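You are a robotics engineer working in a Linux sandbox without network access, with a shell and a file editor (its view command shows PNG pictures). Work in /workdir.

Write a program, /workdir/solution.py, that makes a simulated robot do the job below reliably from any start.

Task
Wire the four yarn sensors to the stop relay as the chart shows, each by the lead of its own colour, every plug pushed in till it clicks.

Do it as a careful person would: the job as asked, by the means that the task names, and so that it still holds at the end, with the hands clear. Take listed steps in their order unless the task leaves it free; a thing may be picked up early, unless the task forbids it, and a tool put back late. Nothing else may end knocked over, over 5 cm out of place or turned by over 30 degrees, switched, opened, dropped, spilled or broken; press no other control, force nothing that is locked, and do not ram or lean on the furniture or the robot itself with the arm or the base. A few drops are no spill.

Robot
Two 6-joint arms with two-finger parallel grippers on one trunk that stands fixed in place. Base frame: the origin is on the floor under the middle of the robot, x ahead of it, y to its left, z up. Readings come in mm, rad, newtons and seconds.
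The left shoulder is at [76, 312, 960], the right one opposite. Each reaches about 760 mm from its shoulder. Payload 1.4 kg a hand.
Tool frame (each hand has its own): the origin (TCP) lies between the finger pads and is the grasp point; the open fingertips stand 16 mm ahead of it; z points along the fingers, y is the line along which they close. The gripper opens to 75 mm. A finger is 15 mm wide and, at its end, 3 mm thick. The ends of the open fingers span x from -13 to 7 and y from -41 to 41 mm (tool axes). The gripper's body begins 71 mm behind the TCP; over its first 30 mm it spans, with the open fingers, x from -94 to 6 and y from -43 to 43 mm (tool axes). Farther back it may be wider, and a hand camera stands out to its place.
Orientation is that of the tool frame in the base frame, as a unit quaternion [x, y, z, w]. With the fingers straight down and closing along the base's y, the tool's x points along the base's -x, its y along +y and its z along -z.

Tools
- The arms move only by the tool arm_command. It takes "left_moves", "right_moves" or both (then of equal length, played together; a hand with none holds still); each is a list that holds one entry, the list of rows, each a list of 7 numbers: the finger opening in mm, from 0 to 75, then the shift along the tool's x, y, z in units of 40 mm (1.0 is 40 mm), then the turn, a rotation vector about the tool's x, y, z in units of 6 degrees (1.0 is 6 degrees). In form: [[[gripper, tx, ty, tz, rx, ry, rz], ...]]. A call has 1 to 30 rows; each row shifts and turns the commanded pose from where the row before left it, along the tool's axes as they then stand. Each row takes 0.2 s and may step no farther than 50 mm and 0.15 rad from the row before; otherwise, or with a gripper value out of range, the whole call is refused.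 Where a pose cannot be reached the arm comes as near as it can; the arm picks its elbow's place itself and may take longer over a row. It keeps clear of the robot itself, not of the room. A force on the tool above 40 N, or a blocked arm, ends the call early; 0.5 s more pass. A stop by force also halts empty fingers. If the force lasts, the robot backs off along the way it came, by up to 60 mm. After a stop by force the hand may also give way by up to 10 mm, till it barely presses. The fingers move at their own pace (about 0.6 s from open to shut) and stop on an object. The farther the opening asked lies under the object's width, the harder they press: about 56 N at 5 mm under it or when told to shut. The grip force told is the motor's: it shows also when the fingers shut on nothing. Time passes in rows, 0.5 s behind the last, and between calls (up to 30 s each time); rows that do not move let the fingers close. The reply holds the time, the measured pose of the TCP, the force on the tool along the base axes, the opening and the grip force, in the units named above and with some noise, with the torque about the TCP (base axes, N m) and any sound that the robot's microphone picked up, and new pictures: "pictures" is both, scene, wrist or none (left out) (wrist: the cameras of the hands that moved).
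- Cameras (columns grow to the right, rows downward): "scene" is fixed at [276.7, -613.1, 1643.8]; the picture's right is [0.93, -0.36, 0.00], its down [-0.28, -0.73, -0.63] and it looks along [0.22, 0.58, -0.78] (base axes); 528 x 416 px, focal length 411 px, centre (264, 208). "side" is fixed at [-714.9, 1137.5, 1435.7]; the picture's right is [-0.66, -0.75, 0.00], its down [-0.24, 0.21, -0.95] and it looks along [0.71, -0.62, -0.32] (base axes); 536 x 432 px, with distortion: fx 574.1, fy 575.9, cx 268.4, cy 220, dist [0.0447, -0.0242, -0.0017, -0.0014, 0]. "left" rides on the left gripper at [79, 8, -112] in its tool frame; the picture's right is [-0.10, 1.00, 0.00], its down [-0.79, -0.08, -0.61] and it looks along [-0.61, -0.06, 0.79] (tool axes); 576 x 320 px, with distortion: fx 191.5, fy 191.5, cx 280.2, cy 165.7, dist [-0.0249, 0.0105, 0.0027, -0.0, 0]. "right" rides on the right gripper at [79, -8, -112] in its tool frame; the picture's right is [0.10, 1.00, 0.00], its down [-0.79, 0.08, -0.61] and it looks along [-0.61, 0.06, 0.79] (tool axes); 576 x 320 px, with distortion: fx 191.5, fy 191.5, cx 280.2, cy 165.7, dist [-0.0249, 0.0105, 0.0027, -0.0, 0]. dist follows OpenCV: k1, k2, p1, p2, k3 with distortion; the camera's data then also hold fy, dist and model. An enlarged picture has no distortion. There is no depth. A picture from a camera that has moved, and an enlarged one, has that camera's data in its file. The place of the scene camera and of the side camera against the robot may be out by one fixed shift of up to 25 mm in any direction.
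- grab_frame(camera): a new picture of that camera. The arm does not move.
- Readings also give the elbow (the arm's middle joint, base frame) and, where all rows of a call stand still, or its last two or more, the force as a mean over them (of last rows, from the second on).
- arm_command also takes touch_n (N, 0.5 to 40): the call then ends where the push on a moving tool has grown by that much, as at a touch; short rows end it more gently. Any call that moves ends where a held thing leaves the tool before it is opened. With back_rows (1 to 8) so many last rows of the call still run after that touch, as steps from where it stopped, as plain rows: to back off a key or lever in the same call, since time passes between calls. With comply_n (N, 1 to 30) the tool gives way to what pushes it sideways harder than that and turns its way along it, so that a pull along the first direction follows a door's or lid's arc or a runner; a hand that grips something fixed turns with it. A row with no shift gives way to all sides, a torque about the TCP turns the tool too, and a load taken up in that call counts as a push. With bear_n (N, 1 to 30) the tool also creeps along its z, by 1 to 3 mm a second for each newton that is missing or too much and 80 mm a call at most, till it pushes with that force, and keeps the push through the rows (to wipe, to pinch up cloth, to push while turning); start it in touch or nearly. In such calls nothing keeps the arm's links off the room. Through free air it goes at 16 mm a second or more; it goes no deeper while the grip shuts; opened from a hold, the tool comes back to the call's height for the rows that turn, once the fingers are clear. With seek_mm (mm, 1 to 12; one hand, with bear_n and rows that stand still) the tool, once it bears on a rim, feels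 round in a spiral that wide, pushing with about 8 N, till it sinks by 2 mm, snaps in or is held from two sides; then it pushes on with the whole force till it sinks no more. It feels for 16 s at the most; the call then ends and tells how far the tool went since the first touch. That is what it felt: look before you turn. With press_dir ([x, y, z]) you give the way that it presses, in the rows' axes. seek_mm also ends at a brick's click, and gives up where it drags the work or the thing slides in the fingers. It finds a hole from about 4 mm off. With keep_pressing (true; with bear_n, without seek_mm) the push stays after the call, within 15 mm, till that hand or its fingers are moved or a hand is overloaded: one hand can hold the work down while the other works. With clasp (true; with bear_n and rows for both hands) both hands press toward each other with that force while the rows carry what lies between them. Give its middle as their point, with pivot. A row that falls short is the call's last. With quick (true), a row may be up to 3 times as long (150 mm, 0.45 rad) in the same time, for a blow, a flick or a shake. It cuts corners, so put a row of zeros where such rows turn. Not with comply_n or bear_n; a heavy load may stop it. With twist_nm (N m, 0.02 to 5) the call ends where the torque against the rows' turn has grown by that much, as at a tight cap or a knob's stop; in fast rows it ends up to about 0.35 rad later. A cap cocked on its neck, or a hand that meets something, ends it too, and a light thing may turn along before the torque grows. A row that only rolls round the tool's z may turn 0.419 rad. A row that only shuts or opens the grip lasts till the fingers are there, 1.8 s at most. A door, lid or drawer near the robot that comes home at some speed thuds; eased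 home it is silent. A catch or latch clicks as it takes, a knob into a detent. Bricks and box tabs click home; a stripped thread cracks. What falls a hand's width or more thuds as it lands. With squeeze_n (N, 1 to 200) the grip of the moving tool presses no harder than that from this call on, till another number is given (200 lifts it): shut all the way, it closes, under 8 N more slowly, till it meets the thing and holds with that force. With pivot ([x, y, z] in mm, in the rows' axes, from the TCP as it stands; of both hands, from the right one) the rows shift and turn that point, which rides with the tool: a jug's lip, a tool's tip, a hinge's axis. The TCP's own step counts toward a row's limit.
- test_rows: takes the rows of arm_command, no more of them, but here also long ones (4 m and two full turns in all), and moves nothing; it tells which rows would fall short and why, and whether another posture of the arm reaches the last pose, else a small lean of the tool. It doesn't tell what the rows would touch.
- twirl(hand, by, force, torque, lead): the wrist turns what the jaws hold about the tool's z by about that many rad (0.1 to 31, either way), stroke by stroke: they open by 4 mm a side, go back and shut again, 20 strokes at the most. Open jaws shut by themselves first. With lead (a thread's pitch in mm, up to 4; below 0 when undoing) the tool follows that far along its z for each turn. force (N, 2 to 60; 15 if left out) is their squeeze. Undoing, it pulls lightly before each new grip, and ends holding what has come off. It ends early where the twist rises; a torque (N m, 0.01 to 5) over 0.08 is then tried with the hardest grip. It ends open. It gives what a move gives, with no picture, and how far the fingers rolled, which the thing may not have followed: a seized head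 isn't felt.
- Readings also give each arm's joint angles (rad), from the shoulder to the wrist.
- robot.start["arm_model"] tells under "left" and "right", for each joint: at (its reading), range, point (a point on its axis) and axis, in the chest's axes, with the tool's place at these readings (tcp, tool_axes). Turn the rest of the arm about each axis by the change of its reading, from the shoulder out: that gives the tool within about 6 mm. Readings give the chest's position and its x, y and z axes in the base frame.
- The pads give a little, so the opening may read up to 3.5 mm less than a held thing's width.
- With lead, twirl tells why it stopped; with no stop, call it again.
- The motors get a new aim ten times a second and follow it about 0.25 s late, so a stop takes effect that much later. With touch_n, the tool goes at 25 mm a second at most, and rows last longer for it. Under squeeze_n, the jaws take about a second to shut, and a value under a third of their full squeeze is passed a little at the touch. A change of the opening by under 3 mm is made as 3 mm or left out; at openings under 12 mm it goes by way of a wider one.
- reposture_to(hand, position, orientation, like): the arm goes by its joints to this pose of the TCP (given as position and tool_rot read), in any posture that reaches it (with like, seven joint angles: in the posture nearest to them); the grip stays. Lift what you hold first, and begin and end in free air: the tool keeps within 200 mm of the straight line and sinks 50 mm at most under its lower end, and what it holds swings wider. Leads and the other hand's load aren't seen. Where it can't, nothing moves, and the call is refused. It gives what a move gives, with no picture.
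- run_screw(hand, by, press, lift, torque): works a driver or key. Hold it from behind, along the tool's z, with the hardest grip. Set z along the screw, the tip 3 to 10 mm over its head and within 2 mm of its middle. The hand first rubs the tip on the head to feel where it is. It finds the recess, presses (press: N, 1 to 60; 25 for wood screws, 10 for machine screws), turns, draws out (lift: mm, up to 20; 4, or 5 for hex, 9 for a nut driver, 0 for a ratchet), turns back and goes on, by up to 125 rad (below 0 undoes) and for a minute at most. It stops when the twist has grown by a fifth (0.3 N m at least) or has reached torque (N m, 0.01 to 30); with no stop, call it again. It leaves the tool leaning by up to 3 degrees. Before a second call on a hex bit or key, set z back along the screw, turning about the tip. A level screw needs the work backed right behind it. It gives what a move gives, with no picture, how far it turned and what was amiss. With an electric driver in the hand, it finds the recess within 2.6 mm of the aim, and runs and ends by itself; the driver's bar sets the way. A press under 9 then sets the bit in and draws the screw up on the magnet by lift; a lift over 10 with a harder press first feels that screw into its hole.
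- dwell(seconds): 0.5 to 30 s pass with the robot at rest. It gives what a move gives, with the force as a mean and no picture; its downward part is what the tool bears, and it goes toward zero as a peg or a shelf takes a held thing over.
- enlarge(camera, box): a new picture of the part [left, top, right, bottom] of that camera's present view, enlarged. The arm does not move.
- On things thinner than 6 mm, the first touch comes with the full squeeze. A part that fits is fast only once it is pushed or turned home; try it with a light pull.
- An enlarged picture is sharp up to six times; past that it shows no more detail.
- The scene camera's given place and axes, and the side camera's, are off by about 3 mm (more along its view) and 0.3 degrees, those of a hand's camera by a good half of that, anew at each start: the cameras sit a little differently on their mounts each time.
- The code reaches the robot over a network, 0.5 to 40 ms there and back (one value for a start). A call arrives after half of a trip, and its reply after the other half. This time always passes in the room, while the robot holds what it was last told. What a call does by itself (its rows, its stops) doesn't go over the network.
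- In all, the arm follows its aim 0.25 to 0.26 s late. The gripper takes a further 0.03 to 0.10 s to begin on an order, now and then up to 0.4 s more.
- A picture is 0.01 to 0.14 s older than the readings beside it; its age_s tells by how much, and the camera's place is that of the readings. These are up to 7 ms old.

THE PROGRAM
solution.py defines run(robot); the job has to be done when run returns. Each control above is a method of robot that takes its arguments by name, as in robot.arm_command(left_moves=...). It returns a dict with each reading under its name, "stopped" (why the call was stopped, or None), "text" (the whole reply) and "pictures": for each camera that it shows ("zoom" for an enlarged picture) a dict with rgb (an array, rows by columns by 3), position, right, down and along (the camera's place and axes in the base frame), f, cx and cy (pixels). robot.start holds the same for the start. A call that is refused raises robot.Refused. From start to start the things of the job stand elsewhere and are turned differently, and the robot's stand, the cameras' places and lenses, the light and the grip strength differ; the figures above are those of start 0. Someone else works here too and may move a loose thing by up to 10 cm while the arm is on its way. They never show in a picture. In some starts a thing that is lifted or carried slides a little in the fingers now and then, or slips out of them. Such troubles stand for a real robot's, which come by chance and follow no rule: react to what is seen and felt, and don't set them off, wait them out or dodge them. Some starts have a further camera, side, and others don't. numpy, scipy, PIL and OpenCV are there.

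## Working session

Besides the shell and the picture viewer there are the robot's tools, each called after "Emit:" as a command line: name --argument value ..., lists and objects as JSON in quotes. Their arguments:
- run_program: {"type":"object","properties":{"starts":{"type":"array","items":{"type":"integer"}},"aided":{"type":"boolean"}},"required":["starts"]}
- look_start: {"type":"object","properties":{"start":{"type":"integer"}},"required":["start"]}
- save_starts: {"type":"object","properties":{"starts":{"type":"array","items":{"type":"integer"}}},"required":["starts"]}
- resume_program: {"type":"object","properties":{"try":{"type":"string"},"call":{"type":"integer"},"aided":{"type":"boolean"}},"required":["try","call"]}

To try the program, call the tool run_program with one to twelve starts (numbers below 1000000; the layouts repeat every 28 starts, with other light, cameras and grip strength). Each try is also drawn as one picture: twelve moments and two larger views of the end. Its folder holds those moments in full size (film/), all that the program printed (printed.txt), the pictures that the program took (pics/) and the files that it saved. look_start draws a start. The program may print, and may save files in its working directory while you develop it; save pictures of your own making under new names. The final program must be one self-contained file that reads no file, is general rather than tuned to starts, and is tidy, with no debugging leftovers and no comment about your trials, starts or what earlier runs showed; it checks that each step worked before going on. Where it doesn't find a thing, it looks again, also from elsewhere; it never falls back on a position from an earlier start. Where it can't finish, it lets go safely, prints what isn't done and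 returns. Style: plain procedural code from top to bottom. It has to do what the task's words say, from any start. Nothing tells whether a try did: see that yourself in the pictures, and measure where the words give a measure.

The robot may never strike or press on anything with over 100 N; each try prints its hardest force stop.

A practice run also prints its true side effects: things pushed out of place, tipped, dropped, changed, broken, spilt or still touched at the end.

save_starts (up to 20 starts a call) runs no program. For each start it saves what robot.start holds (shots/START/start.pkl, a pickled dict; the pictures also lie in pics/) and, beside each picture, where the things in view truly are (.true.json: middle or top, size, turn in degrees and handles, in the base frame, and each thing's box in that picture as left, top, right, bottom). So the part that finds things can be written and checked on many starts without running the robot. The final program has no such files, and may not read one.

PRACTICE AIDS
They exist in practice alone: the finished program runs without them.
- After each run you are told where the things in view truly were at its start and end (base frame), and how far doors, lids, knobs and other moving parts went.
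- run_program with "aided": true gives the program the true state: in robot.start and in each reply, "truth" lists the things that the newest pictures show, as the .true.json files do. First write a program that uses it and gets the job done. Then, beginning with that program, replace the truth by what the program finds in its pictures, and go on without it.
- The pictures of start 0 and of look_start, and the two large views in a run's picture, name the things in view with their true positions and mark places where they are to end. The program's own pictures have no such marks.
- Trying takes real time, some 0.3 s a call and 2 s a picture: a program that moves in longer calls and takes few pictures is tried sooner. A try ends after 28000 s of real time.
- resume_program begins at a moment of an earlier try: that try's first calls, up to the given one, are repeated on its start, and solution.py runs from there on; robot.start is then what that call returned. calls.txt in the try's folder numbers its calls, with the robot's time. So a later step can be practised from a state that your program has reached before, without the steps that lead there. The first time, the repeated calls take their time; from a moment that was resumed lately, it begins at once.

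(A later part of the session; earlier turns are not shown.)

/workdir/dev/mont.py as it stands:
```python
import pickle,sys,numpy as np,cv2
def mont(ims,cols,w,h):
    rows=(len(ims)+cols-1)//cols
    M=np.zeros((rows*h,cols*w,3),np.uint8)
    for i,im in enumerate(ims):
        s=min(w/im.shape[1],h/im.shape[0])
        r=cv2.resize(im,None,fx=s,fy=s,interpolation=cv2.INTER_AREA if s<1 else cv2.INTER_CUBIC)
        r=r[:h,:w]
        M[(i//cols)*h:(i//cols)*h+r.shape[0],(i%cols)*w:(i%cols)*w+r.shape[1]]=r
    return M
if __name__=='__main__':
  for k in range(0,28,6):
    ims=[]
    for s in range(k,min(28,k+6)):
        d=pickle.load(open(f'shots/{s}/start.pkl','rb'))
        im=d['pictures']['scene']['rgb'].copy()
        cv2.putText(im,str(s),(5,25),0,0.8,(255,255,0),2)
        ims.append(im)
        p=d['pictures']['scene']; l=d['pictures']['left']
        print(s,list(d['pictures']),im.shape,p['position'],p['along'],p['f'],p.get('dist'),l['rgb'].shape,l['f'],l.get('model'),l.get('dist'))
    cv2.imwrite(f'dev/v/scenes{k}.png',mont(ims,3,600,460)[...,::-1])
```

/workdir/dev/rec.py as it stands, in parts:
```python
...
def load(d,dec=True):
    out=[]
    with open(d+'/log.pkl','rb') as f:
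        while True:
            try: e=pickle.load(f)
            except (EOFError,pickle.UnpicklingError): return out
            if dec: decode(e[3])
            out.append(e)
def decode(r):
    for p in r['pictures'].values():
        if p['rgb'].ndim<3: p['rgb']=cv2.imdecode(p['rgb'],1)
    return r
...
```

```bash
cd /workdir; cat dev/parts/55_chart.py dev/parts/70_clear.py dev/parts/75_survey.py dev/parts/80_pick.py
```

```text
# ---------------------------------------------------------------- the chart

def chart_pose(view, row):
    """The pose of the chart's face, from its four coloured lines on white."""
    tint = np.max([colourfulness(view.rgb, colour) for colour in COLOURS], axis=0)
    ink, paper = np.clip(tint * 5 - 1.25, 0, 1), np.clip(view.rgb.min(2) / np.percentile(view.rgb, 90), 0, 1)
    x, y, yaw = np.meshgrid(np.arange(50, 380, 5.0), np.arange(-250, 251, 5.0), np.radians(np.arange(-40, 41, 2)))
    score = 0
    for image, spots in ((ink, ((187, 13), (104, -13), (75, 0), (-94, 0), (-108, 0))),
                         (paper, ((200, 0), (88, 20), (-75, -12), (-101, 20), (-180, 0)))):
        image = cv2.GaussianBlur(image.astype(np.float32), (0, 0), 1.5)
        for line, (aside, above) in itertools.product(CHART_LINES_Z, spots):
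            depth, height = (line + above) * np.sin(CHART_LEAN), (line + above) * np.cos(CHART_LEAN)
            spot = np.stack([x + depth * np.cos(yaw) - aside * np.sin(yaw),
                             y + depth * np.sin(yaw) + aside * np.cos(yaw),
                             np.full(x.shape, height - SOCKET_HEIGHT)], -1)
            score = score + sample(image, project(view, place(row, spot.reshape(len(x), -1, 3))))
    best = score.reshape(x.shape) > score.max() - 0.3
    return row @ level_pose((x[best].mean(), y[best].mean(), -SOCKET_HEIGHT), yaw[best].mean()) \
        @ pose_of(turn=(0, CHART_LEAN, 0))


def numeral_image(number):
    ink = np.float32([[cell == "#" for cell in line] for line in NUMERALS[number].split()])
    return 1 - cv2.GaussianBlur(np.pad(cv2.resize(ink, (21, 28), interpolation=cv2.INTER_AREA), 3), (0, 0), 1.2)


def read_chart(view, chart):
    """The channel that the chart gives each colour, or None if it cannot be read in this view."""
    def patch(y, z, half):
        aside, up = np.meshgrid(np.arange(y + half, y - half, -1), np.arange(z + half, z - half, -1))
        return sample(view.rgb.astype(np.float32), project(view, place(chart, np.dstack([0 * up, aside, up]))))

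    colours = [max(COLOURS, key=lambda colour: colourfulness(patch(145, z, 16), colour).mean())
               for z in CHART_LINES_Z]
    likeness = np.array([[cv2.matchTemplate(patch(CHART_NUMERAL_Y, z, 26).mean(2), numeral_image(number),
                                            cv2.TM_CCOEFF_NORMED).max() for number in NUMERALS]
                         for z in CHART_LINES_Z])
    lines, numerals = linear_sum_assignment(-likeness)
    if len(set(colours)) < 4 or likeness[lines, numerals].min() < 0.7:
        return None
    return {colour: int(numeral) + 1 for colour, numeral in zip(colours, numerals)}


# ---------------------------------------------------------------- keeping clear of things

def solids(bench):
    """The corners of the relay, the sensors, their yarn guides, the chart and the plugs that are in."""
    boxes = [corners((1, -99, -40), (71, 99, 40))]
    for y in SENSOR_Y.values():
        boxes += [corners((1, y - 18, -40), (49, y + 18, 30)), corners((10, y - 10, 30), (45, y + 10, 62))]
    boxes += [corners((-40, y - 7, -7), (0, y + 7, 7)) for y in bench.seated]
    return [place(bench.row, box) for box in boxes] + [place(bench.chart, CHART_CORNERS)]


def hand_points(opening):
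    """Points on the fingers, the gripper's body, the wrist and the camera, in the tool's frame."""
    slices = [(z, max(0.93 * z - 20, -97), 7, opening / 2 + 3 + 0.004 * (16 - z) ** 2)
              for z in (16, 5, -10, -25, -40, -55, -68)]
    slices += [(-52, -97, 7, opening / 2 + 10), (-110, -97, 94, 28), (-90, -97, 7, 43), (-97, 64, 94, 26),
               (-135, -73, 94, 28), (-150, -140, -16, 45), (-220, -140, -16, 45)]
    return np.array([(x, y, z) for z, front, back, half in slices
                     for x in np.linspace(front, back, 6) for y in np.linspace(-half, half, 4)])


def clearance(bench, poses, opening=GRIP_OPENING):
    """The least distance between the hand, at any of these poses, and the things on the bench."""
    hand = hand_points(opening)
    points = np.concatenate([place(pose, hand) for pose in poses])
    faces = (ConvexHull(solid).equations for solid in solids(bench))
    return min((points @ face[:, :3].T + face[:, 3]).max(1).min() for face in faces)


def travel(arm, bench, goal, height=150, pace=35):
    """Rise to this height over the bench, go round the end of the row if need be, and come to goal."""
    def at(pose, spot):
        return pose_of(place(bench.row, spot), turn_of(pose))

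    def way(level, outside):
        legs, in_front = [], []
        for end in (tool_pose(arm), goal):
            x, y, z = local(bench.row, end[:3, 3])
            z, wide = max(z, level - SOCKET_HEIGHT), np.sign(y) * max(abs(y), outside)
            in_front.append(0 if x < 0 else np.sign(y))
            turns = [(min(x, -80), y, z)] if x < 0 else [(x, wide, z), (-80, wide, z)]
            legs.append([at(end, spot) for spot in [(x, y, z)] + turns])
        if outside == 0 or in_front[0] == in_front[1]:
            return [legs[0][0], legs[1][0]]
        return legs[0] + legs[1][::-1]

    def room(poses):
        steps = [between(a, b, share) for a, b in zip(poses, poses[1:]) for share in np.linspace(0.1, 1, 12)]
        return min(clearance(bench, steps, arm.width), 12)

    outsides = (320, 380) if height < 100 else (0, 1, 380)
    poses = max((way(height + extra, outside) for extra in (0, 45, 110) for outside in outsides), key=room)
    for pose, following in zip(poses, poses[1:] + [goal]):
        apart = (np.linalg.norm(pose[:3, 3] - other[:3, 3]) for other in (tool_pose(arm), following))
        if min(apart) > 8 and move(arm, pose, pace=pace)["stopped"]:
            return False
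    return not move(arm, goal, pace=pace, rest=1)["stopped"]


def park(arm, bench):
    travel(arm, bench, arm.home)


# ---------------------------------------------------------------- finding the loose plugs

def unhidden(plan, bench):
    """Where a plan view shows the bench and not a thing that stands on it."""
    shape = plan.rgb.shape[:2]
    return ~np.any([silhouette(project(plan, solid), shape) for solid in solids(bench)], axis=0)


def survey(arm, bench, station, colours):
    """The loose plugs of these colours that the hand's camera sees from a station."""
    (x, y, z, yaw, tilt), low, high = station
    set_fingers(arm, 75.0, wait=False)
    travel(arm, bench, bench.row @ hand_pose((x, arm.side * y, z), arm.side * np.radians(yaw), tilt))
    area = place(bench.row, corners((*low, -SOCKET_HEIGHT), (*high, -SOCKET_HEIGHT)) * (1, arm.side, 1))
    plan = plan_view(look_at(arm, area, 3.0), area.min(0) - 40, area.max(0) + 40)
    allowed = unhidden(plan, bench)
    return [SimpleNamespace(colour=colour, pose=pose, score=score, plan=plan)
            for colour in colours for score, pose in lying_plugs(plan, colour, allowed)]


def open_sockets(bench, colour):
    """The sockets (by their place along the row) that still wait for a plug of this colour."""
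    return [y for y in (SENSOR_Y[colour], CHANNEL_Y[bench.wiring[colour]]) if y not in bench.seated]


def loose_plugs(arm, bench, colours):
    """Look from station after station till the loose plugs of these colours are found."""
    wanted = {colour: len(open_sockets(bench, colour)) for colour in colours}
    seen = []
    for count, station in enumerate(STATIONS, 1):
        seen += survey(arm, bench, station, colours)
        plugs = []
        for plug in sorted(seen, key=lambda plug: 0.2 * setbacks(bench, plug) - plug.score):
            alike = [other.pose[:3, 3] for other in plugs if other.colour == plug.colour]
            if len(alike) < wanted[plug.colour] and all(np.linalg.norm(local(plug.pose, a)) > 22 for a in alike):
                plugs.append(plug)
        sure = sum(plug.score > 1.2 and setbacks(bench, plug) < 4 for plug in plugs)
        if sure == sum(wanted.values()) or (sure and count >= 2):
            break
    return plugs


def setbacks(bench, plug):
    """How often this plug has been tried where it lies now."""
    return sum(colour == plug.colour and np.linalg.norm(local(plug.pose, spot)) < 20 for colour, spot in bench.tried)


def clutter(plug, spot):
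    """How much of other leads lies where the fingers would close at this spot of a plug or its cord."""
    x, y = np.meshgrid(np.arange(-18, 15.0), np.arange(-19, 20.0))
    rgb = sample(plug.plan.rgb, project(plug.plan, place(spot, np.dstack([x, y, 0 * x]))))
    foreign = [(colourfulness(rgb, colour) > 0.35) & ((colour != plug.colour) | (abs(y) > 11)) for colour in COLOURS]
    return np.any(foreign, axis=0).mean()


def cord_of(plug):
    """Poses every 5 mm along the cord from a plug's boot, each with its x toward the plug."""
    tinted = cv2.GaussianBlur(np.clip(colourfulness(plug.plan.rgb, plug.colour) * 5 - 1, 0, 1), (0, 0), 1.5)
    spot, heading = np.append(place(plug.pose, (BOOT_END, 0, 0))[:2], TABLE_Z + 2), yaw_of(plug.pose)
    bends, ahead = np.radians(np.arange(-20, 21, 4)), np.arange(4, 19.0, 2)[:, None, None]
    poses = []
    while len(poses) < 40:
        ways = -np.transpose([np.cos(heading + bends), np.sin(heading + bends), 0 * bends])
        score = sample(tinted, project(plug.plan, spot + ahead * ways)).mean(0) - 0.3 * abs(bends)
        if score.max() < 0.15:
            break
        spot, heading = spot + 5 * ways[score.argmax()], heading + bends[score.argmax()]
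        poses.append(level_pose(spot, heading))
    return poses


# ---------------------------------------------------------------- taking and laying down

def grip_pose(tilt, backward=False):
    """The tool's pose in the frame of a plug that its fingertips hold by the middle of the body."""
    return level_pose((0, 0, 0), np.pi * backward) @ hand_pose((-7, 0, -5.5), 0, tilt) @ pose_of(-FINGERTIP)


def can_take(arm, bench, pose):
    return all(inverse(arm, pose_of((0, 0, up)) @ pose) is not None for up in (0, 45)) \
        and clearance(bench, [pose_of((0, 0, up)) @ pose for up in (0, 20, 45, 80)]) > 4


def seat_roll(arm, bench, socket_y, hold):
    """How far to roll a held plug about its pin so that the arm can push it home; None if it cannot."""
    for roll in -arm.side * np.radians([0, 10, 20, 30]):
        pose = bench.row @ pose_of((-BODY_HALF[0], socket_y, 0), (roll, 0, 0)) @ hold
        angles = inverse(arm, pose)
        if angles is not None and angles[3] > 1.0 and clearance(bench, [pose], 20) > 1:
            return roll
    return None


def plan_for(arm, bench, plug):
    """The best next step for a loose plug: its cost, what to do, and the hold or the spot on the cord."""
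    socket_y, tries = open_sockets(bench, plug.colour)[0], setbacks(bench, plug)
    cost = 10 * clutter(plug, plug.pose) + tries
    for_use = (grip_pose(tilt) for tilt in (36, 42, 29))
    for_turning = (grip_pose(tilt, backward) for backward in (False, True) for tilt in (30, 15, 0))
    steps = []
    for hold in for_use:
        if can_take(arm, bench, plug.pose @ hold) and seat_roll(arm, bench, socket_y, hold) is not None:
            steps.append((cost, plug_in, hold))
            break
    else:
        steps += [(cost + 1.5, lay_ready, hold) for hold in for_turning if can_take(arm, bench, plug.pose @ hold)]
    for count, spot in list(enumerate(cord_of(plug)))[4 + 2 * (tries % 3)::3]:
        for tilt, backward in ((20, False), (35, False), (44, False), (0, False), (0, True), (25, True)):
            hold = pose_of((0, 0, 3.5)) @ grip_pose(tilt, backward)
            if can_take(arm, bench, spot @ hold):
                steps.append((1.7 + 0.6 * tries + count / 40 + 10 * clutter(plug, spot), drag_ready, (spot, hold)))
                break
    return min(steps, key=lambda step: step[0], default=(np.inf, None, None))


def close_look(arm, spot, half):
    return look_at(arm, place(spot, corners((-half - 15, -half, -10), (half + 15, half, 10))))[0]


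def plug_in_hand(arm, colour, hold):
    """The tool's pose in the frame of the plug that it holds, or None if it does not hold it squarely."""
    if not 9 < arm.width < 14:
        return None
    tool = tool_pose(arm)
    view = close_look(arm, tool @ np.linalg.inv(hold), 20)
    tool, fits = tool_pose(arm), []
    for slide, pitch in itertools.product((0, -7, 7), np.radians([0, -18, 18])):
        guess = tool @ np.linalg.inv(hold) @ pose_of((slide, 0, 0), (0, pitch, 0))
        fits.append(fit_plug(view, colour, guess, np.array([4, 3, 3, 1.5, 10, 1.5]), tool))
        if fits[-1][1] > 0.85:
            break
    plug, agreement = max(fits, key=lambda fit: fit[1])
    return np.linalg.inv(plug) @ tool if agreement > 0.5 else None


def take_plug(arm, bench, plug, hold):
    """Come down on a plug, looking at it on the way, and lift it; gives how it is held, or None."""
    pose = plug.pose
    if not travel(arm, bench, pose_of((0, 0, 55)) @ pose @ hold):
        return None
    view = close_look(arm, pose, 45)
    plan = plan_view([view], pose[:2, 3] - 70, pose[:2, 3] + 70)
    near = [found for _, found in lying_plugs(plan, plug.colour, True)
            if np.linalg.norm(local(pose, found[:3, 3])) < 25 and found[:3, 0] @ pose[:3, 0] > 0.9]
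    if not near:
        return None
    pose = min(near, key=lambda found: np.linalg.norm(local(plug.pose, found[:3, 3])))
    set_fingers(arm, GRIP_OPENING, wait=False)
    for up in (18, 0):
        fitted, agreement = fit_plug(view, plug.colour, pose, np.array([10, 10, 3, 3, 3, 8]))
        if agreement < 0.5:
            return None
        pose = level_pose(fitted[:3, 3], yaw_of(fitted))
        settle(arm, pose_of((0, 0, up)) @ pose @ hold, 2.0, 2)
        view = close_look(arm, pose, 20) if up else None
    set_fingers(arm, 0.0)
    if 9 < arm.width < 14:
        move(arm, pose_of((0, 0, 25)) @ tool_pose(arm), pace=10, rest=1)
        held = plug_in_hand(arm, plug.colour, hold)
        if held is not None:
            return held
        move(arm, pose_of((0, 0, 3)) @ pose @ hold, pace=10)
    set_fingers(arm, GRIP_OPENING)
    return None


def set_down_ready(arm, bench, hold, cord=0.0, height=60):
    """Lay what the hand holds where a hand can take it well, `cord` mm behind the plug's place."""
    y = arm.side * local(bench.row, tool_pose(arm)[:3, 3])[1]
    spots = [(70 - cord, np.clip(y, 330, 430)), (-60, 330)] if y > 200 else [(-85, max(y, 0.0)), (-85, 120)]
    turned = yaw_of(tool_pose(arm) @ np.linalg.inv(hold))
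    for share, (x, y) in itertools.product((0, 0.25, 0.45, 0.65, 1), spots):
        pose = bench.row @ level_pose((x, arm.side * y, 9 - SOCKET_HEIGHT), share * turned) @ hold
        if can_take(arm, bench, pose):
            travel(arm, bench, pose, height, pace=18)
            break
    let_go(arm)


def let_go(arm):
    """Open the fingers, after bringing whatever is still between them down to the bench."""
    height = place(tool_pose(arm), FINGERTIP)[2] - TABLE_Z
    if arm.opening == 0 and arm.width > 6 and height > 12:
        move(arm, pose_of((0, 0, 6 - height)) @ tool_pose(arm), pace=8, touch_n=15)
    set_fingers(arm, GRIP_OPENING)


def lay_ready(arm, bench, plug, hold):
    """Take a plug that lies awkwardly and lay it down better."""
    hold = take_plug(arm, bench, plug, hold)
    if hold is not None:
        set_down_ready(arm, bench, hold)


def drag_ready(arm, bench, plug, pinch):
    """Pinch the cord of a plug that cannot be taken where it lies, and draw the plug to a better place."""
    spot, hold = pinch
    if not travel(arm, bench, pose_of((0, 0, 45)) @ spot @ hold):
        return
    view = close_look(arm, spot, 30)
    y, x = np.meshgrid(np.arange(-20, 20.1, 0.5), np.arange(-8, 9.0))
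    tinted = colourfulness(sample(view.rgb, project(view, place(spot, np.dstack([x, y, 0 * x])))), plug.colour) > 0.33
    across = ndimage.gaussian_filter1d(tinted.mean(0), 3) * (1 - abs(y[0]) / 60)
    if across.max() < 0.3:
        return
    spot = spot @ pose_of((0, y[0, across.argmax()], 0))
    set_fingers(arm, GRIP_OPENING, wait=False)
    settle(arm, pose_of((0, 0, 12)) @ spot @ hold, 2.0, 2)
    move(arm, pose_of((0, 0, -7)) @ spot @ hold, pace=6)
    set_fingers(arm, 0.0)
    set_down_ready(arm, bench, hold, np.linalg.norm(local(spot, plug.pose[:3, 3])), 45)
```

```bash
cd /workdir; cat dev/parts/85_insert.py dev/parts/90_run.py dev/trace.py dev/devsolution.py dev/rec.py dev/res.py dev/t10.py dev/sh.py dev/m.py; nproc; free -g; df -h . ; ls runs
```

```text
# ---------------------------------------------------------------- plugging in

def row_near(arm, row, socket_y, slack):
    """The row's pose as the hand's camera sees it round one socket; None if too few marks show."""
    views = look_at(arm, place(row, corners((0, socket_y - 100, -10), (0, socket_y + 100, 35))), 2.2)
    sightings = sight_marks(views, row, slack)
    return fit_row(sightings, row, slack) if sightings else None


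def bring_to_socket(arm, bench, socket, hold):
    """Lead the pin up to its hole by eye, always forward so that the joints' friction stays the same."""
    row, grip = bench.row, pose_of((-PIN_TIP, 0, 0)) @ hold
    for gap in (34, 23, 15, 9, 4, 1):
        if move(arm, row @ socket @ pose_of((-gap, 0, 0)) @ grip, pace=max(gap / 3, 4))["stopped"]:
            return None
        seen = row_near(arm, row, socket[1, 3], 25)
        row = row if seen is None else seen
    miss = local(row @ socket, (tool_pose(arm) @ np.linalg.inv(grip))[:3, 3])
    if seen is None or np.linalg.norm(miss[1:]) > 1.5:
        return None
    shift(arm, np.linalg.inv(hold) @ pose_of((3.5, 0, 0) - miss * (1, 0.5, 0.5)) @ hold, pace=3)
    return row


def push_home(arm, hold):
    """Push straight and ever harder till the plug clicks, then ease off; tells whether it clicked."""
    angles, force, clicked = arm.angles, 0, False
    for harder in (4, 8, 11, 14, 17, 20, 22, 24, 26):
        reply = change_push(arm, angles, hold, force, harder)
        force, clicked = harder, "snap" in reply.get("heard", "")
        if reply["stopped"]:
            return clicked
        if clicked:
            shift(arm, np.linalg.inv(hold) @ pose_of((4, 0, 0)) @ hold)
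            break
    change_push(arm, angles, hold, force, 1 if clicked else 0)
    return clicked


def plug_in(arm, bench, plug, hold):
    """Take a plug, carry it to the next open socket of its colour and push it in till it clicks."""
    socket_y = open_sockets(bench, plug.colour)[0]
    hold = take_plug(arm, bench, plug, hold)
    if hold is None:
        return
    # Before a sensor the plug would not show against its own colour, so it is looked at between two of them.
    viewing_y = socket_y if socket_y in CHANNEL_Y.values() else np.sign(socket_y) * 191
    roll = seat_roll(arm, bench, socket_y, hold)
    for aim in ((0, 0), (0, 0), (0, 1.2), (0, -1.2), (1.2, 0), (-1.2, 0)):
        if roll is None or not travel(arm, bench, bench.row @ pose_of((-85, viewing_y, 15), (roll, 0, 0)) @ hold,
                                      75, pace=18):
            break
        seen = plug_in_hand(arm, plug.colour, hold)
        if seen is None:
            break
        hold, roll = seen, seat_roll(arm, bench, socket_y, seen)
        if roll is None:
            break
        row = bring_to_socket(arm, bench, pose_of((0, socket_y + aim[0], aim[1]), (roll, 0, 0)), hold)
        if row is not None and push_home(arm, hold):
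            set_fingers(arm, 22.0)
            move(arm, tool_pose(arm) @ pose_of((0, 0, -45)), pace=12)
            bench.seated.add(socket_y)
            return
        shift(arm, np.linalg.inv(hold) @ pose_of((-30, 0, 0)) @ hold, pace=10)
    if arm.width > 6:
        set_down_ready(arm, bench, hold)
    let_go(arm)


# ---------------------------------------------------------------- the job

def overviews(robot, arms):
    """Views of the whole bench: from the fixed cameras, then from each hand."""
    for name, picture in robot.start["pictures"].items():
        if name not in SIDE:
            picture = robot.enlarge(camera=name, box=[0, 0, *picture["rgb"].shape[1::-1]])["pictures"]["zoom"]
            yield view_of(picture, given_pose(picture))
    for arm in arms:
        move(arm, hand_pose((400, arm.side * 120, 1020), 0, 15), rest=2)
        view = enlarged(arm, [0, 0, *arm.lens["rgb"].shape[1::-1]])
        move(arm, arm.home)
        yield view


def find_row(robot, arms):
    """The true pose of the row of sensors and relay, or None."""
    for view in overviews(robot, arms):
        row, score = rough_row(view)
        row = calibrate(arms, row) if score > 0.3 else None
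        if row is not None:
            return row
    return None


def find_chart(arms, row):
    """The chart's pose and the wiring that it shows, or None for both."""
    nearer_first = sorted(arms, key=lambda arm: -arm.side * row[1, 3])
    for (aside, up, tilt), arm in itertools.product(((0, 280, 48), (120, 300, 45), (40, 220, 60)), nearer_first):
        move(arm, row @ hand_pose((-50, arm.side * aside, up), 0, tilt), rest=2)
        view = look_at(arm, place(row, corners((170, -300, -40), (330, 300, 225))))[0]
        move(arm, arm.home)
        chart = chart_pose(view, row)
        wiring = read_chart(view, chart)
        if wiring:
            return chart, wiring
    return None, None


def next_step(arm, bench, colours):
    """Find the loose plugs of these colours and deal with the easiest; False if none can be dealt with."""
    plugs, steps = loose_plugs(arm, bench, colours), []
    for plug in plugs:
        cost, action, how = plan_for(arm, bench, plug)
        # A lead that is begun is finished first; else the inner lead goes first, and its outer plug.
        lead = [abs(local(bench.row, other.pose[:3, 3])[1]) for other in plugs if other.colour == plug.colour]
        cost += np.mean(lead) / 200 + (max(lead) - abs(local(bench.row, plug.pose[:3, 3])[1])) / 300
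        cost += 2 * len(open_sockets(bench, plug.colour))
        if action:
            steps.append((cost, action, plug, how))
    if steps:
        _, action, plug, how = min(steps, key=lambda step: step[0])
        bench.tried.append((plug.colour, plug.pose[:3, 3]))
        action(arm, bench, plug, how)
    return bool(steps)


def empty_sockets(arm, bench):
    """The sockets in this arm's half of the row whose holes show, as they do where no plug is in."""
    set_fingers(arm, 75.0, wait=False)
    travel(arm, bench, bench.row @ hand_pose((-80, arm.side * 130, 110), 0, 35))
    sockets = [y for y in MARKS[:8, 1] if y * arm.side > 0]
    views = look_at(arm, place(bench.row, corners((0, 0, -25), (0, arm.side * 255, 25))), 2.4)
    spots = np.concatenate([dark_spots(view, bench.row) for view in views])
    holes = spots[(spots[:, 3] > 0.93) & (abs(np.log(spots[:, 2] / MARK_AREA[0])) < 0.4), :2]
    return {y for y in sockets if any(np.linalg.norm(holes - (y, 0), axis=1) < 10)}


def run(robot):
    arms = [new_arm(robot, name) for name in SIDE]
    row = find_row(robot, arms)
    if row is None:
        print("Not done: the sensors and the relay were not found, so nothing is wired.")
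        return
    chart, wiring = find_chart(arms, row)
    if wiring is None:
        print("Not done: the chart could not be read, so nothing is wired.")
        return
    bench = SimpleNamespace(row=row, chart=chart, wiring=wiring, seated=set(), tried=[])

    # Each arm first wires the sensors on its own side; in later rounds it also helps with the others.
    for helping in (False, True, True):
        for arm in arms:
            for _ in range(16):
                colours = [colour for colour in COLOURS
                           if open_sockets(bench, colour) and (helping or SENSOR_Y[colour] * arm.side > 0)]
                if not colours or not next_step(arm, bench, colours):
                    break
            park(arm, bench)
        for arm in arms:
            bench.seated -= empty_sockets(arm, bench)
            park(arm, bench)
        unwired = [colour for colour in COLOURS if open_sockets(bench, colour)]
        if not unwired:
            print("Wired, all plugs clicked:", ", ".join(f"{colour} to {wiring[colour]}" for colour in COLOURS))
            return
    print("Not done:", ", ".join(f"the {colour} sensor to channel {wiring[colour]}" for colour in unwired))
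"""dev wrapper: runs core with logging"""
import core,time,traceback,pickle
from res import *
inv=np.linalg.inv
def run(robot):
    robot=Rec(robot); f=open('trace.txt','w'); t00=time.time(); stats=[]
    def log(*a): print(robot.n,*a,file=f,flush=True)
    def pl(P): return f'({P[0,3]:.0f},{P[1,3]:.0f},{P[2,3]:.0f}|{np.degrees(yaw_of(P)):.0f})'
    def tilt(h): return round(np.degrees(np.arctan2(h[0,2],-h[2,2])))
    def wrap(name,after=None,before=None):
        fn=getattr(core,name)
        def w(*a,**k):
            if before: before(*a,**k)
            r=fn(*a,**k)
            if after: after(r,*a,**k)
            return r
        w.__name__=name; setattr(core,name,w)
    S={}
    wrap('find_row',lambda r,robot,arms:(log('row',r is not None and pl(r),[(np.degrees(a.offsets),a.misplaced) for a in arms]),pickle.dump((r,[(a.offsets,a.misplaced) for a in arms]),open('cal.pkl','wb'))))
    wrap('find_chart',lambda r,*a:log('chart',r[1] and pl(r[0]),r[1]))
    def sv(r,arm,bench,st,col):
        log(' survey',arm.name,core.STATIONS.index(st),[f'{p.colour[0]}{pl(p.pose)}{p.score:.2f}' for p in r])
    wrap('survey',sv)
    def pv(r,views,*a):
        if r.rgb.shape[1]>200: cv2.imwrite(f'plan{robot.n:04d}.jpg',r.rgb[...,::-1])
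    wrap('plan_view',pv)
    wrap('plan_for',lambda r,arm,b,p:log('  plan',p.colour,pl(p.pose),round(r[0],2),r[1] and r[1].__name__))
    def act(n):
        def b(arm,bench,p,how):
            log(n.upper(),arm.name,p.colour,pl(p.pose),(pl(how[0]),tilt(how[1])) if isinstance(how,tuple) else tilt(how),core.open_sockets(bench,p.colour)[0])
            stats.append(' '+p.colour[0]+{'plug_in':'','lay_ready':'L','drag_ready':'D'}.get(n,'?'))
        wrap(n,None,b)
    for n in ('plug_in','lay_ready','drag_ready'): act(n)
    def fp(r,v,c,g,sp,tool=None):
        log('   fit',pl(r[0]),pp(inv(g)@r[0]),round(r[1],2)); cv2.imwrite(f'fit{robot.n:04d}.jpg',draw(v,r[0])[...,::-1])
    wrap('fit_plug',fp)
    wrap('plug_in_hand',lambda r,arm,c,h:log('  hand',arm.width,r is not None and (place(r,FINGERTIP),tilt(r))))
    wrap('take_plug',lambda r,arm,*a:r is None and (log('  take FAILED',arm.width),stats.append('t')))
    def bb(arm,bench,socket,hold): S.update(socket=socket,hold=hold,line=[])
    def ba(r,*a):
        log('  approach',round(np.degrees(turn_of(S['socket'])[0])),' '.join(S['line']),'ok' if r is not None else 'MISS')
        if r is None: stats.append('m')
    wrap('bring_to_socket',ba,bb)
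    wrap('row_near',lambda r,arm,*a:S['line'].append('none' if r is None else str(local(r@S['socket'],place(tool_pose(arm)@inv(S['hold']),(25,0,0))))))
    def cp(r,arm,an,h,b,a): S['push'].append(f'{a}:{arm.force.round()}'); S['F']=max(S['F'],a)
    wrap('change_push',cp)
    wrap('push_home',lambda r,*a:(log('  push',*S['push'],r),stats.append(f"{'+' if r else '-'}{S['F']}")),lambda *a:S.update(push=[],F=0))
    def sh(r,arm,*a,**k):
        e=[x for x in extra(r) if 'stops so far' not in x]
        if e: log('    !',e,pl(tool_pose(arm)),arm.force,arm.width)
        if r['stopped']: stats.append('!')
    wrap('shift',sh)
    wrap('set_down_ready',lambda r,arm,*a:log('  set down',pl(tool_pose(arm))))
    wrap('empty_sockets',lambda r,*a:log('empty',r))
    try: core.run(robot)
    except Exception: log(traceback.format_exc()); raise
    finally: print(''.join(stats),f'{time.time()-t00:.0f}s')
import sys
sys.path.insert(0,'/workdir/dev')
import importlib.util
spec=importlib.util.spec_from_file_location('devtrace','/workdir/dev/trace.py'); m=importlib.util.module_from_spec(spec); spec.loader.exec_module(m)
def run(robot): m.run(robot)
import pickle, time, copy, cv2, numpy as np
class Rec:
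    """Development wrapper: logs every call and reply."""
    def __init__(s,robot):
        s._r=robot; s.start=robot.start; s.Refused=robot.Refused; s.n=0
        s.f=open('log.pkl','wb'); s._dump(0,'start',{},robot.start)
    def _dump(s,n,name,kw,r):
        r=dict(r); r['pictures']={c:{k:(v if k!='rgb' else cv2.imencode('.png',v,[cv2.IMWRITE_PNG_COMPRESSION,1])[1]) for k,v in p.items()} for c,p in (r.get('pictures') or {}).items()}
        pickle.dump((n,name,kw,r),s.f); s.f.flush()
    def __getattr__(s,name):
        fn=getattr(s._r,name)
        def call(**kw):
            s.n+=1
            r=fn(**kw); s._dump(s.n,name,kw,r); s.last=r
            return r
        return call
def load(d,dec=True):
    out=[]
    with open(d+'/log.pkl','rb') as f:
        while True:
            try: e=pickle.load(f)
            except (EOFError,pickle.UnpicklingError): return out
            if dec: decode(e[3])
            out.append(e)
def decode(r):
    for p in r['pictures'].values():
        if p['rgb'].ndim<3: p['rgb']=cv2.imdecode(p['rgb'],1)
    return r
class Replay:
    Refused=RuntimeError
    def __init__(s,d,at=0):
        s.L=load(d,False); s.start=decode(s.L[0][3]); s.n=at
    def __getattr__(s,name):
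        def call(**kw):
            s.n+=1; e=s.L[s.n]; assert e[1]==name,(s.n,e[1],name)
            r=dict(e[3]); r['pictures']={k:dict(v) for k,v in r['pictures'].items()}
            return decode(r)
        return call
import pickle
from rec import *
from core import *
np.set_printoptions(suppress=True,precision=1,linewidth=200)
def restore(robot,d,openings=(75,75)):
    d='/workdir/runs/'+d
    R=Replay(d); arms=[new_arm(R,n) for n in SIDE]; row,cal=pickle.load(open(d+'/cal.pkl','rb'))
    r=robot.dwell(seconds=0.5)
    for a,c,o in zip(arms,cal,openings):
        a.robot=robot; a.offsets,a.misplaced=c; take_reading(a,r); a.opening=o
    return arms,row
def pp(P): return f'{P[:3,3]}{np.degrees(turn_of(P))}'
def extra(r):
    return [l for l in r['text'].split('\n') if not l.startswith(('left_','right_','chest','clock','left joints','right joints'))]
def draw(v,P,im=None,col=(255,0,255)):
    im=v.rgb.copy() if im is None else im
    pts,_=outline(v,P)
    for p in project(v,place(P,np.r_[pts,tube_points((-15,4),(-25,2.8),(23,2.5))])): cv2.circle(im,tuple(np.round(p*8).astype(int).tolist()),4,col,-1,cv2.LINE_AA,3)
    return im
from res import *
import core
from mont import mont
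def views(run,ns,base='009_start3',name='left'):
    d='/workdir/runs/'+base; arm=new_arm(Replay(d),name); row,cal=pickle.load(open(d+'/cal.pkl','rb')); arm.offsets,arm.misplaced=cal[name=='right']
    out={}
    for n,k,kw,r in load('/workdir/runs/'+run,False):
        if name+'_position' in r: take_reading(arm,r)
        if n in ns:
            p=decode(r)['pictures']['zoom']; out[n]=(view_of(p,hidden_error(arm,arm.angles)@given_pose(p)),tool_pose(arm),arm.width)
    return out
if __name__=='__main__':
    V=views('012_start3',[2,7,11]); plug=level_pose((557,361,746.5),np.radians(-7)); ims=[]
    eo=core.edge_offsets
    def spy(view,tint,pixels,normals,reach,scale):
        o,c=eo(view,tint,pixels,normals,reach,scale); im=view.astype(np.uint8)
        for p,n,a,k in zip(pixels,normals,o,c):
            cv2.line(im,tuple(p.astype(int).tolist()),tuple((p+a*n*k).astype(int).tolist()),(255,0,255) if k else (0,0,255),1)
        ims.append(im[:,150:450]); return o,c
    core.edge_offsets=spy
    for n in (2,7):
        plug,q=fit_plug(V[n][0],'yellow',plug,np.array([10,10,10,3,3,10.])); print(pp(plug),q)
    cv2.imwrite('dev/v/a.png',mont(ims,6,300,320)[...,::-1])
# sh.py run cols n n n ... : montage of logged pictures
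import sys,cv2,numpy as np,glob
sys.path.insert(0,'/workdir/dev')
from mont import mont
from rec import load,decode
d=sorted(glob.glob('/workdir/runs/'+sys.argv[1]))[-1]; cols=int(sys.argv[2])
ns=[]
for a in sys.argv[3:]:
    if '-' in a: x,y=a.split('-'); ns+=range(int(x),int(y)+1)
    else: ns.append(int(a))
L={e[0]:e for e in load(d,False)}
ims=[]
for n in ns:
    if n not in L: continue
    for c,p in decode(L[n][3])['pictures'].items():
        im=p['rgb'].copy(); cv2.putText(im,f"{n} {L[n][2].get('camera',c)}",(3,14),0,0.5,(255,255,0),1); ims.append(im)
w=max(i.shape[1] for i in ims); h=max(i.shape[0] for i in ims)
s=min(1,1800/(w*cols))
cv2.imwrite('/workdir/dev/v/a.png',mont(ims,cols,int(w*s),int(h*s))[...,::-1])
import sys,cv2,numpy as np
sys.path.insert(0,'/workdir/dev')
from mont import mont
out=sys.argv[1]; cols=int(sys.argv[2]); fs=sys.argv[3:]
ims=[cv2.imread(f) for f in fs]
w=max(i.shape[1] for i in ims); h=max(i.shape[0] for i in ims)
for f,i in zip(fs,ims): cv2.putText(i,f.split('/')[-1][:-4],(3,14),0,0.45,(0,255,255),1)
cv2.imwrite('/workdir/dev/v/'+out+'.png',mont(ims,cols,w,h))
2
               total        used        free      shared  buff/cache   available
Mem:               3           0           3           0           0           3
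Swap:              0           0           0
Filesystem      Size  Used Avail Use% Mounted on
/dev/vda        252G  3.5G   78G   5% /
003_start14
004_start1
006_start14
006_start20
006_start21
007_start3
008_start28
008_start30
008_start35
008_start36
008_start38
008_start43
008_start49
008_start50
008_start51
008_start54
009_start3
010_start3
011_start3
012_start3
013_start3
014_start3
015_start3
016_start3
017_start3
018_start3
```

```bash
cd /workdir; ls runs/018_start3 | head -30; ls runs/018_start3/film | head -20; grep -n '!' runs/018_start3/trace.txt | cut -c1-330 | head -14
```

```text
cal.pkl
calls.txt
film
film.png
fit0038.jpg
fit0040.jpg
fit0045.jpg
fit0049.jpg
fit0080.jpg
fit0083.jpg
fit0088.jpg
fit0101.jpg
fit0104.jpg
fit0109.jpg
fit0114.jpg
fit0144.jpg
fit0146.jpg
fit0151.jpg
fit0156.jpg
fit0173.jpg
fit0190.jpg
fit0207.jpg
fit0224.jpg
fit0241.jpg
fit0270.jpg
fit0273.jpg
fit0278.jpg
fit0283.jpg
fit0300.jpg
fit0317.jpg
00_0s.png
01_77s.png
02_204s.png
03_389s.png
04_658s.png
05_899s.png
06_1362s.png
07_1858s.png
08_2285s.png
09_2672s.png
10_3285s.png
11_3693s.png
16:67     ! ['heard: snap'] (469,157,794|1) [-14.7  -0.2  -0.3] 11.9
28:93     ! ['left hand out of reach, approached as far as the arm can: row 3 (row 3: joint 4 at its end (1 is at the shoulder); short by 22.0 mm and 0.0 rad)'] (557,335,838|1) [-1.1 -0.3  0.2] 74.9
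41:131     ! ['heard: snap'] (470,-64,794|2) [-10.7  -0.9  -0.6] 11.9
312:1136     ! ['right hand out of reach, approached as far as the arm can: row 10 (row 10: the arm is stretched; short by 17.0 mm and 0.035 rad)'] (686,-313,924|34) [-1.9  0.8  0.3] 74.9
338:1221     ! ['heard: snap'] (472,-156,799|-3) [-14.4   0.6  -1.8] 11.9
358:1300     ! ['heard: snap'] (472,65,798|-1) [-11.8   1.2  -1.7] 11.9
492:1853     ! ['stopped in row 7 (right hand): the force on the tool passed its limit at 42 N (the readings are from after the stop); the commanded pose is now the measured one'] (471,-221,820|-70) [0.5 1.  0.9] 27.4
494:1856     ! ['stopped in row 4 (right hand): the force on the tool passed its limit at 43 N (the readings are from after the stop); the commanded pose is now the measured one'] (469,-223,820|-69) [0.3 0.6 1. ] 27.4
529:1993     ! ['stopped in row 7 (right hand): the force on the tool passed its limit at 46 N (the readings are from after the stop); the commanded pose is now the measured one'] (529,-265,833|2) [-0.7  0.9  1.9] 27.0
531:1996     ! ['stopped in row 2 (right hand): the force on the tool passed its limit at 43 N (the readings are from after the stop); the commanded pose is now the measured one'] (531,-265,833|2) [0.3 0.4 1. ] 27.0
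532:1997     ! ['stopped in row 10 (right hand): the force on the tool passed its limit at 44 N (the readings are from after the stop); the commanded pose is now the measured one'] (534,-264,833|2) [-0.1  0.2  1.6] 27.0
538:2007     ! ['stopped in row 4 (right hand): the force on the tool passed its limit at 40 N (the readings are from after the stop); the commanded pose is now the measured one'] (527,-286,834|0) [-0.1  0.6  0.1] 74.5
545:2017     ! ['stopped in row 7 (right hand): the force on the tool passed its limit at 44 N (the readings are from after the stop); the commanded pose is now the measured one'] (528,-266,833|2) [-0.8  1.1  2.2] 26.6
547:2020     ! ['stopped in row 2 (right hand): the force on the tool passed its limit at 43 N (the readings are from after the stop); the commanded pose is now the measured one'] (532,-265,833|1) [1.  0.8 1. ] 26.6
```

```bash
cd /workdir; sed -n '486,495p;522,540p' runs/018_start3/trace.txt | cut -c1-200; cat > dev/idx.py <<'E'
# index a big log: offsets per call
import pickle,sys,os
def index(d):
    p=d+'/log.idx'
    if os.path.exists(p): return pickle.load(open(p,'rb'))
    out={}
    with open(d+'/log.pkl','rb') as f:
        while True:
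            o=f.tell()
            try: e=pickle.load(f)
            except Exception: break
            r={k:v for k,v in e[3].items() if k not in('pictures','text')}
            r['pictures']={c:{k:v for k,v in q.items() if k!='rgb'} for c,q in e[3]['pictures'].items()}
            out[e[0]]=(o,e[1],e[2],r)
    pickle.dump(out,open(p,'wb')); return out
def get(d,I,n):
    from rec import decode
    with open(d+'/log.pkl','rb') as f:
        f.seek(I[n][0]); return decode(pickle.load(f)[3])
E
cd dev; python3 -c "
from idx import *
import numpy as np
np.set_printoptions(suppress=True,precision=2,linewidth=200)
I=index('../runs/018_start3')
for n in list(range(1848,1857))+list(range(1988,1998)):
    o,k,kw,r=I[n]
    print(n,k,r.get('right_position'),r.get('right_joint angles'),r.get('right_elbow'),np.array(kw['right_moves'][0])[:,1:].sum(0)*[40,40,40,6,6,6] if 'right_moves' in kw else '', len(kw['right_moves'][0]) if 'right_moves' in kw else '')
"
```

```text
1843  survey right 0 ['b(563,-324,746|-30)1.47']
1848  survey right 1 ['b(459,-236,746|-68)1.46', 'b(559,-321,746|-30)1.03']
1848   plan blue (459,-236,746|-68) 1.03 plug_in
1848   plan blue (563,-324,746|-30) 3.0 plug_in
1848 PLUG_IN right blue (459,-236,746|-68) 42 -228.0
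1851    fit (459,-238,742|-72) [ 0.9  1.9 -4.8][-1.   0.   2.7] 0.94
1853     ! ['stopped in row 7 (right hand): the force on the tool passed its limit at 42 N (the readings are from after the stop); the commanded pose is now the measured one'] (471,-221,820|-70) [0.5 
1854    fit (459,-238,742|-73) [-0.1 -0.1 -0.1][-1.5  0.8 -0.3] 0.92
1856     ! ['stopped in row 4 (right hand): the force on the tool passed its limit at 43 N (the readings are from after the stop); the commanded pose is now the measured one'] (469,-223,820|-69) [0.3 
1858   take FAILED 27.0
1975   approach 0 none none none none none none MISS
1982   set down (553,-329,768|-0)
1989  survey right 0 ['b(538,-287,746|-0)1.46', 'b(547,-316,746|-15)1.40']
1989   plan blue (538,-287,746|-0) 0.0 plug_in
1989   plan blue (547,-316,746|-15) 3.03 plug_in
1989 PLUG_IN right blue (538,-287,746|-0) 36 -228.0
1992    fit (538,-286,750|-2) [-8.4 -0.9  3.9][-1.   1.4 -2.2] 1.0
1993     ! ['stopped in row 7 (right hand): the force on the tool passed its limit at 46 N (the readings are from after the stop); the commanded pose is now the measured one'] (529,-265,833|2) [-0.7  
1995    fit (534,-291,745|-3) [-3.2 -4.9 -5.5][-0.6  3.7 -0.5] 1.0
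1996     ! ['stopped in row 2 (right hand): the force on the tool passed its limit at 43 N (the readings are from after the stop); the commanded pose is now the measured one'] (531,-265,833|2) [0.3 0.
1997     ! ['stopped in row 10 (right hand): the force on the tool passed its limit at 44 N (the readings are from after the stop); the commanded pose is now the measured one'] (534,-264,833|2) [-0.1 
1999   take FAILED 27.0
2005  survey right 0 ['b(537,-288,746|-0)1.46', 'b(547,-316,746|-15)1.41']
2005   plan blue (537,-288,746|-0) 1.02 plug_in
2005   plan blue (547,-316,746|-15) 3.06 plug_in
2005 PLUG_IN right blue (537,-288,746|-0) 36 -228.0
2007     ! ['stopped in row 4 (right hand): the force on the tool passed its limit at 40 N (the readings are from after the stop); the commanded pose is now the measured one'] (527,-286,834|0) [-0.1  
2007   take FAILED 74.5
2013  survey right 0 ['b(538,-287,746|-0)1.47', 'b(547,-316,746|-15)1.42']
1848 enlarge None None None  
1849 arm_command [450.0, -217.9, 890.3] [0.382, 0.449, 0.0, 1.674, 0.944, 2.244, 1.58] [185.1, -249.8, 1198.2] [ 43.28 146.73 105.14  27.41 -29.25  63.24] 11
1850 arm_command [456.0, -217.3, 821.3] [0.382, 0.576, 0.0, 1.778, 0.707, 2.257, 1.581] [212.1, -239.0, 1182.1] [48.1  -3.64 61.53  0.28 -0.14 -0.27] 4
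1851 enlarge None None None  
1852 arm_command [471.8, -210.5, 816.2] [0.403, 0.632, 0.0, 1.728, 0.698, 2.309, 1.662] [222.1, -231.0, 1173.0] [30.35 -6.83 40.82  3.77  0.26  3.32] 7
1853 arm_command [468.9, -215.1, 820.6] [0.412, 0.632, 0.0, 1.723, 0.737, 2.353, 1.688] [221.2, -230.1, 1172.9] [ 25.71 -25.66  35.01   5.03   3.12  -0.65] 7
1854 enlarge None None None  
1855 arm_command [469.8, -213.5, 809.8] [0.41, 0.656, 0.0, 1.723, 0.712, 2.339, 1.688] [226.0, -228.1, 1169.0] [ 43.89 -24.03  49.62   4.56   5.3   -0.67] 9
1856 arm_command [466.7, -217.6, 820.4] [0.421, 0.644, 0.0, 1.716, 0.756, 2.384, 1.688] [223.1, -227.0, 1170.9] [ 35.95 -23.74  42.33   4.14   4.87  -0.43] 8
1988 enlarge None None None  
1989 enlarge None None None  
1990 arm_command [528.8, -284.2, 892.3] [0.014, 0.375, 0.0, 1.847, 0.22, 1.524, 0.024] [177.2, -298.1, 1206.0] [ 28.81  76.76 214.53  -0.81 -12.72   0.05] 7
1991 arm_command [527.3, -281.0, 831.9] [0.024, 0.483, 0.0, 1.965, -0.014, 1.534, 0.037] [203.1, -297.0, 1194.0] [52.94 -0.36 59.71  0.26  0.23  0.24] 4
1992 enlarge None None None  
1993 arm_command [526.4, -259.8, 833.2] [0.045, 0.482, 0.0, 1.97, -0.023, 1.477, 0.072] [202.1, -293.2, 1194.1] [34.85 -1.23 39.63  1.32  0.55  1.82] 7
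1994 arm_command [529.2, -263.9, 823.8] [0.04, 0.506, 0.0, 1.991, -0.086, 1.487, 0.075] [207.9, -294.0, 1191.1] [ 34.08 -24.24  39.     5.37   0.61   0.82] 8
1995 enlarge None None None  
1996 arm_command [528.3, -259.6, 833.4] [0.04, 0.483, 0.0, 1.977, -0.047, 1.463, 0.077] [202.9, -294.1, 1193.9] [ 48.11 -26.19  45.66   5.04   1.62   0.77] 9
1997 arm_command [531.7, -258.8, 833.4] [0.031, 0.485, 0.0, 1.998, -0.101, 1.435, 0.082] [203.0, -294.9, 1194.0] [ 53.36 -31.72  52.82   6.36   1.27   0.68] 11
```

```bash
cd /workdir/dev; grep -n 'approach' ../runs/018_start3/trace.txt | cut -c1-200 | sed -n '1,3p;48,62p'; cat > sh.py <<'E'
# sh.py run cols n n n ... : montage of logged pictures
import sys,cv2,numpy as np,glob
sys.path.insert(0,'/workdir/dev')
from mont import mont
from idx import *
d=sorted(glob.glob('/workdir/runs/'+sys.argv[1]))[-1]; cols=int(sys.argv[2])
ns=[]
for a in sys.argv[3:]:
    if '-' in a: x,y=a.split('-'); ns+=range(int(x),int(y)+1)
    else: ns.append(int(a))
I=index(d); ims=[]
for n in ns:
    if n not in I: continue
    for c,p in get(d,I,n)['pictures'].items():
        im=p['rgb'].copy(); cv2.putText(im,f"{n} {I[n][2].get('camera',c)}",(3,14),0,0.5,(255,255,0),1); ims.append(im)
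w=max(i.shape[1] for i in ims); h=max(i.shape[0] for i in ims)
s=min(1,1800/(w*cols))
cv2.imwrite('/workdir/dev/v/a.png',mont(ims,cols,int(w*s),int(h*s))[...,::-1])
E
python3 sh.py 018* 3 158 164 168 51 57 61 116 122 126
```

```text
15:62   approach 0 [-35.    1.8   2.6] [-25.6  -2.1  -1.1] [-13.8  -1.8  -0.5] [-10.1   0.5  -0.4] [-1.7 -0.1  1.5] [-1.7 -0.1 -1.1] ok
28:93     ! ['left hand out of reach, approached as far as the arm can: row 3 (row 3: joint 4 at its end (1 is at the shoulder); short by 22.0 mm and 0.0 rad)'] (557,335,838|1) [-1.1 -0.3  0.2] 74.9
40:127   approach 0 [-37.2  -0.   -2.5] [-22.4  -0.6  -0.3] [-14.6  -0.3  -0. ] [-10.5  -1.4   0.1] [-2.7 -0.5 -0.2] [-0.9  0.5 -0.4] ok
322:1180   approach 0 [-35.4  -1.1  -7. ] [-24.4   4.2  -1.7] [-14.5   1.   -1.5] [-9.3  3.3 -1.6] [-2.9 -0.4 -1. ] [ 0.3  1.1 -1.3] MISS
328:1197   approach 0 [-34.9  -2.3  -7.8] [-22.6   3.   -2. ] [-14.6   2.5  -0. ] [-9.4  1.6 -0.7] [-3.2  1.4 -1.9] [-1.4  1.4 -2.5] MISS
337:1215   approach 0 [-37.9  -3.3  -6.5] [-22.2   2.8  -2.3] [-15.1   4.2  -0.2] [-8.3 -0.3 -1.2] [-2.3  0.4 -1.2] [ 0.2  1.1 -0.6] ok
351:1260   approach 0 [-35.7   1.5  -3.5] [-19.3   3.1  -2.9] [-15.    2.8  -3.3] [-7.5  2.5  2.9] [-5.3  1.8 -1.7] [-2.1  1.6 -1.3] MISS
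354:1277   approach 0 [-34.3   0.9  -4.4] [-21.5   2.4  -2.2] [-13.9   2.2  -1.3] [-9.6  1.7 -2.2] [-3.   1.9 -0.3] [-1.4  1.2 -1.1] MISS
357:1295   approach 0 [-33.    2.2  -3.3] [-23.3   2.2  -1.8] [-13.8   1.7  -2.1] [-8.8  2.  -0.8] [-3.5  2.4 -1.2] [-1.6  1.  -0.6] ok
370:1337   approach 0 none none none none none none MISS
373:1354   approach 0 none none none none none none MISS
376:1371   approach 0 none none none none none none MISS
379:1388   approach 0 none none none none none none MISS
382:1405   approach 0 none none none none none none MISS
385:1422   approach 0 none none none none none none MISS
397:1464   approach 0 none none none none none none MISS
400:1481   approach 0 none none none none none none MISS
403:1498   approach 0 none none none none none none MISS
```

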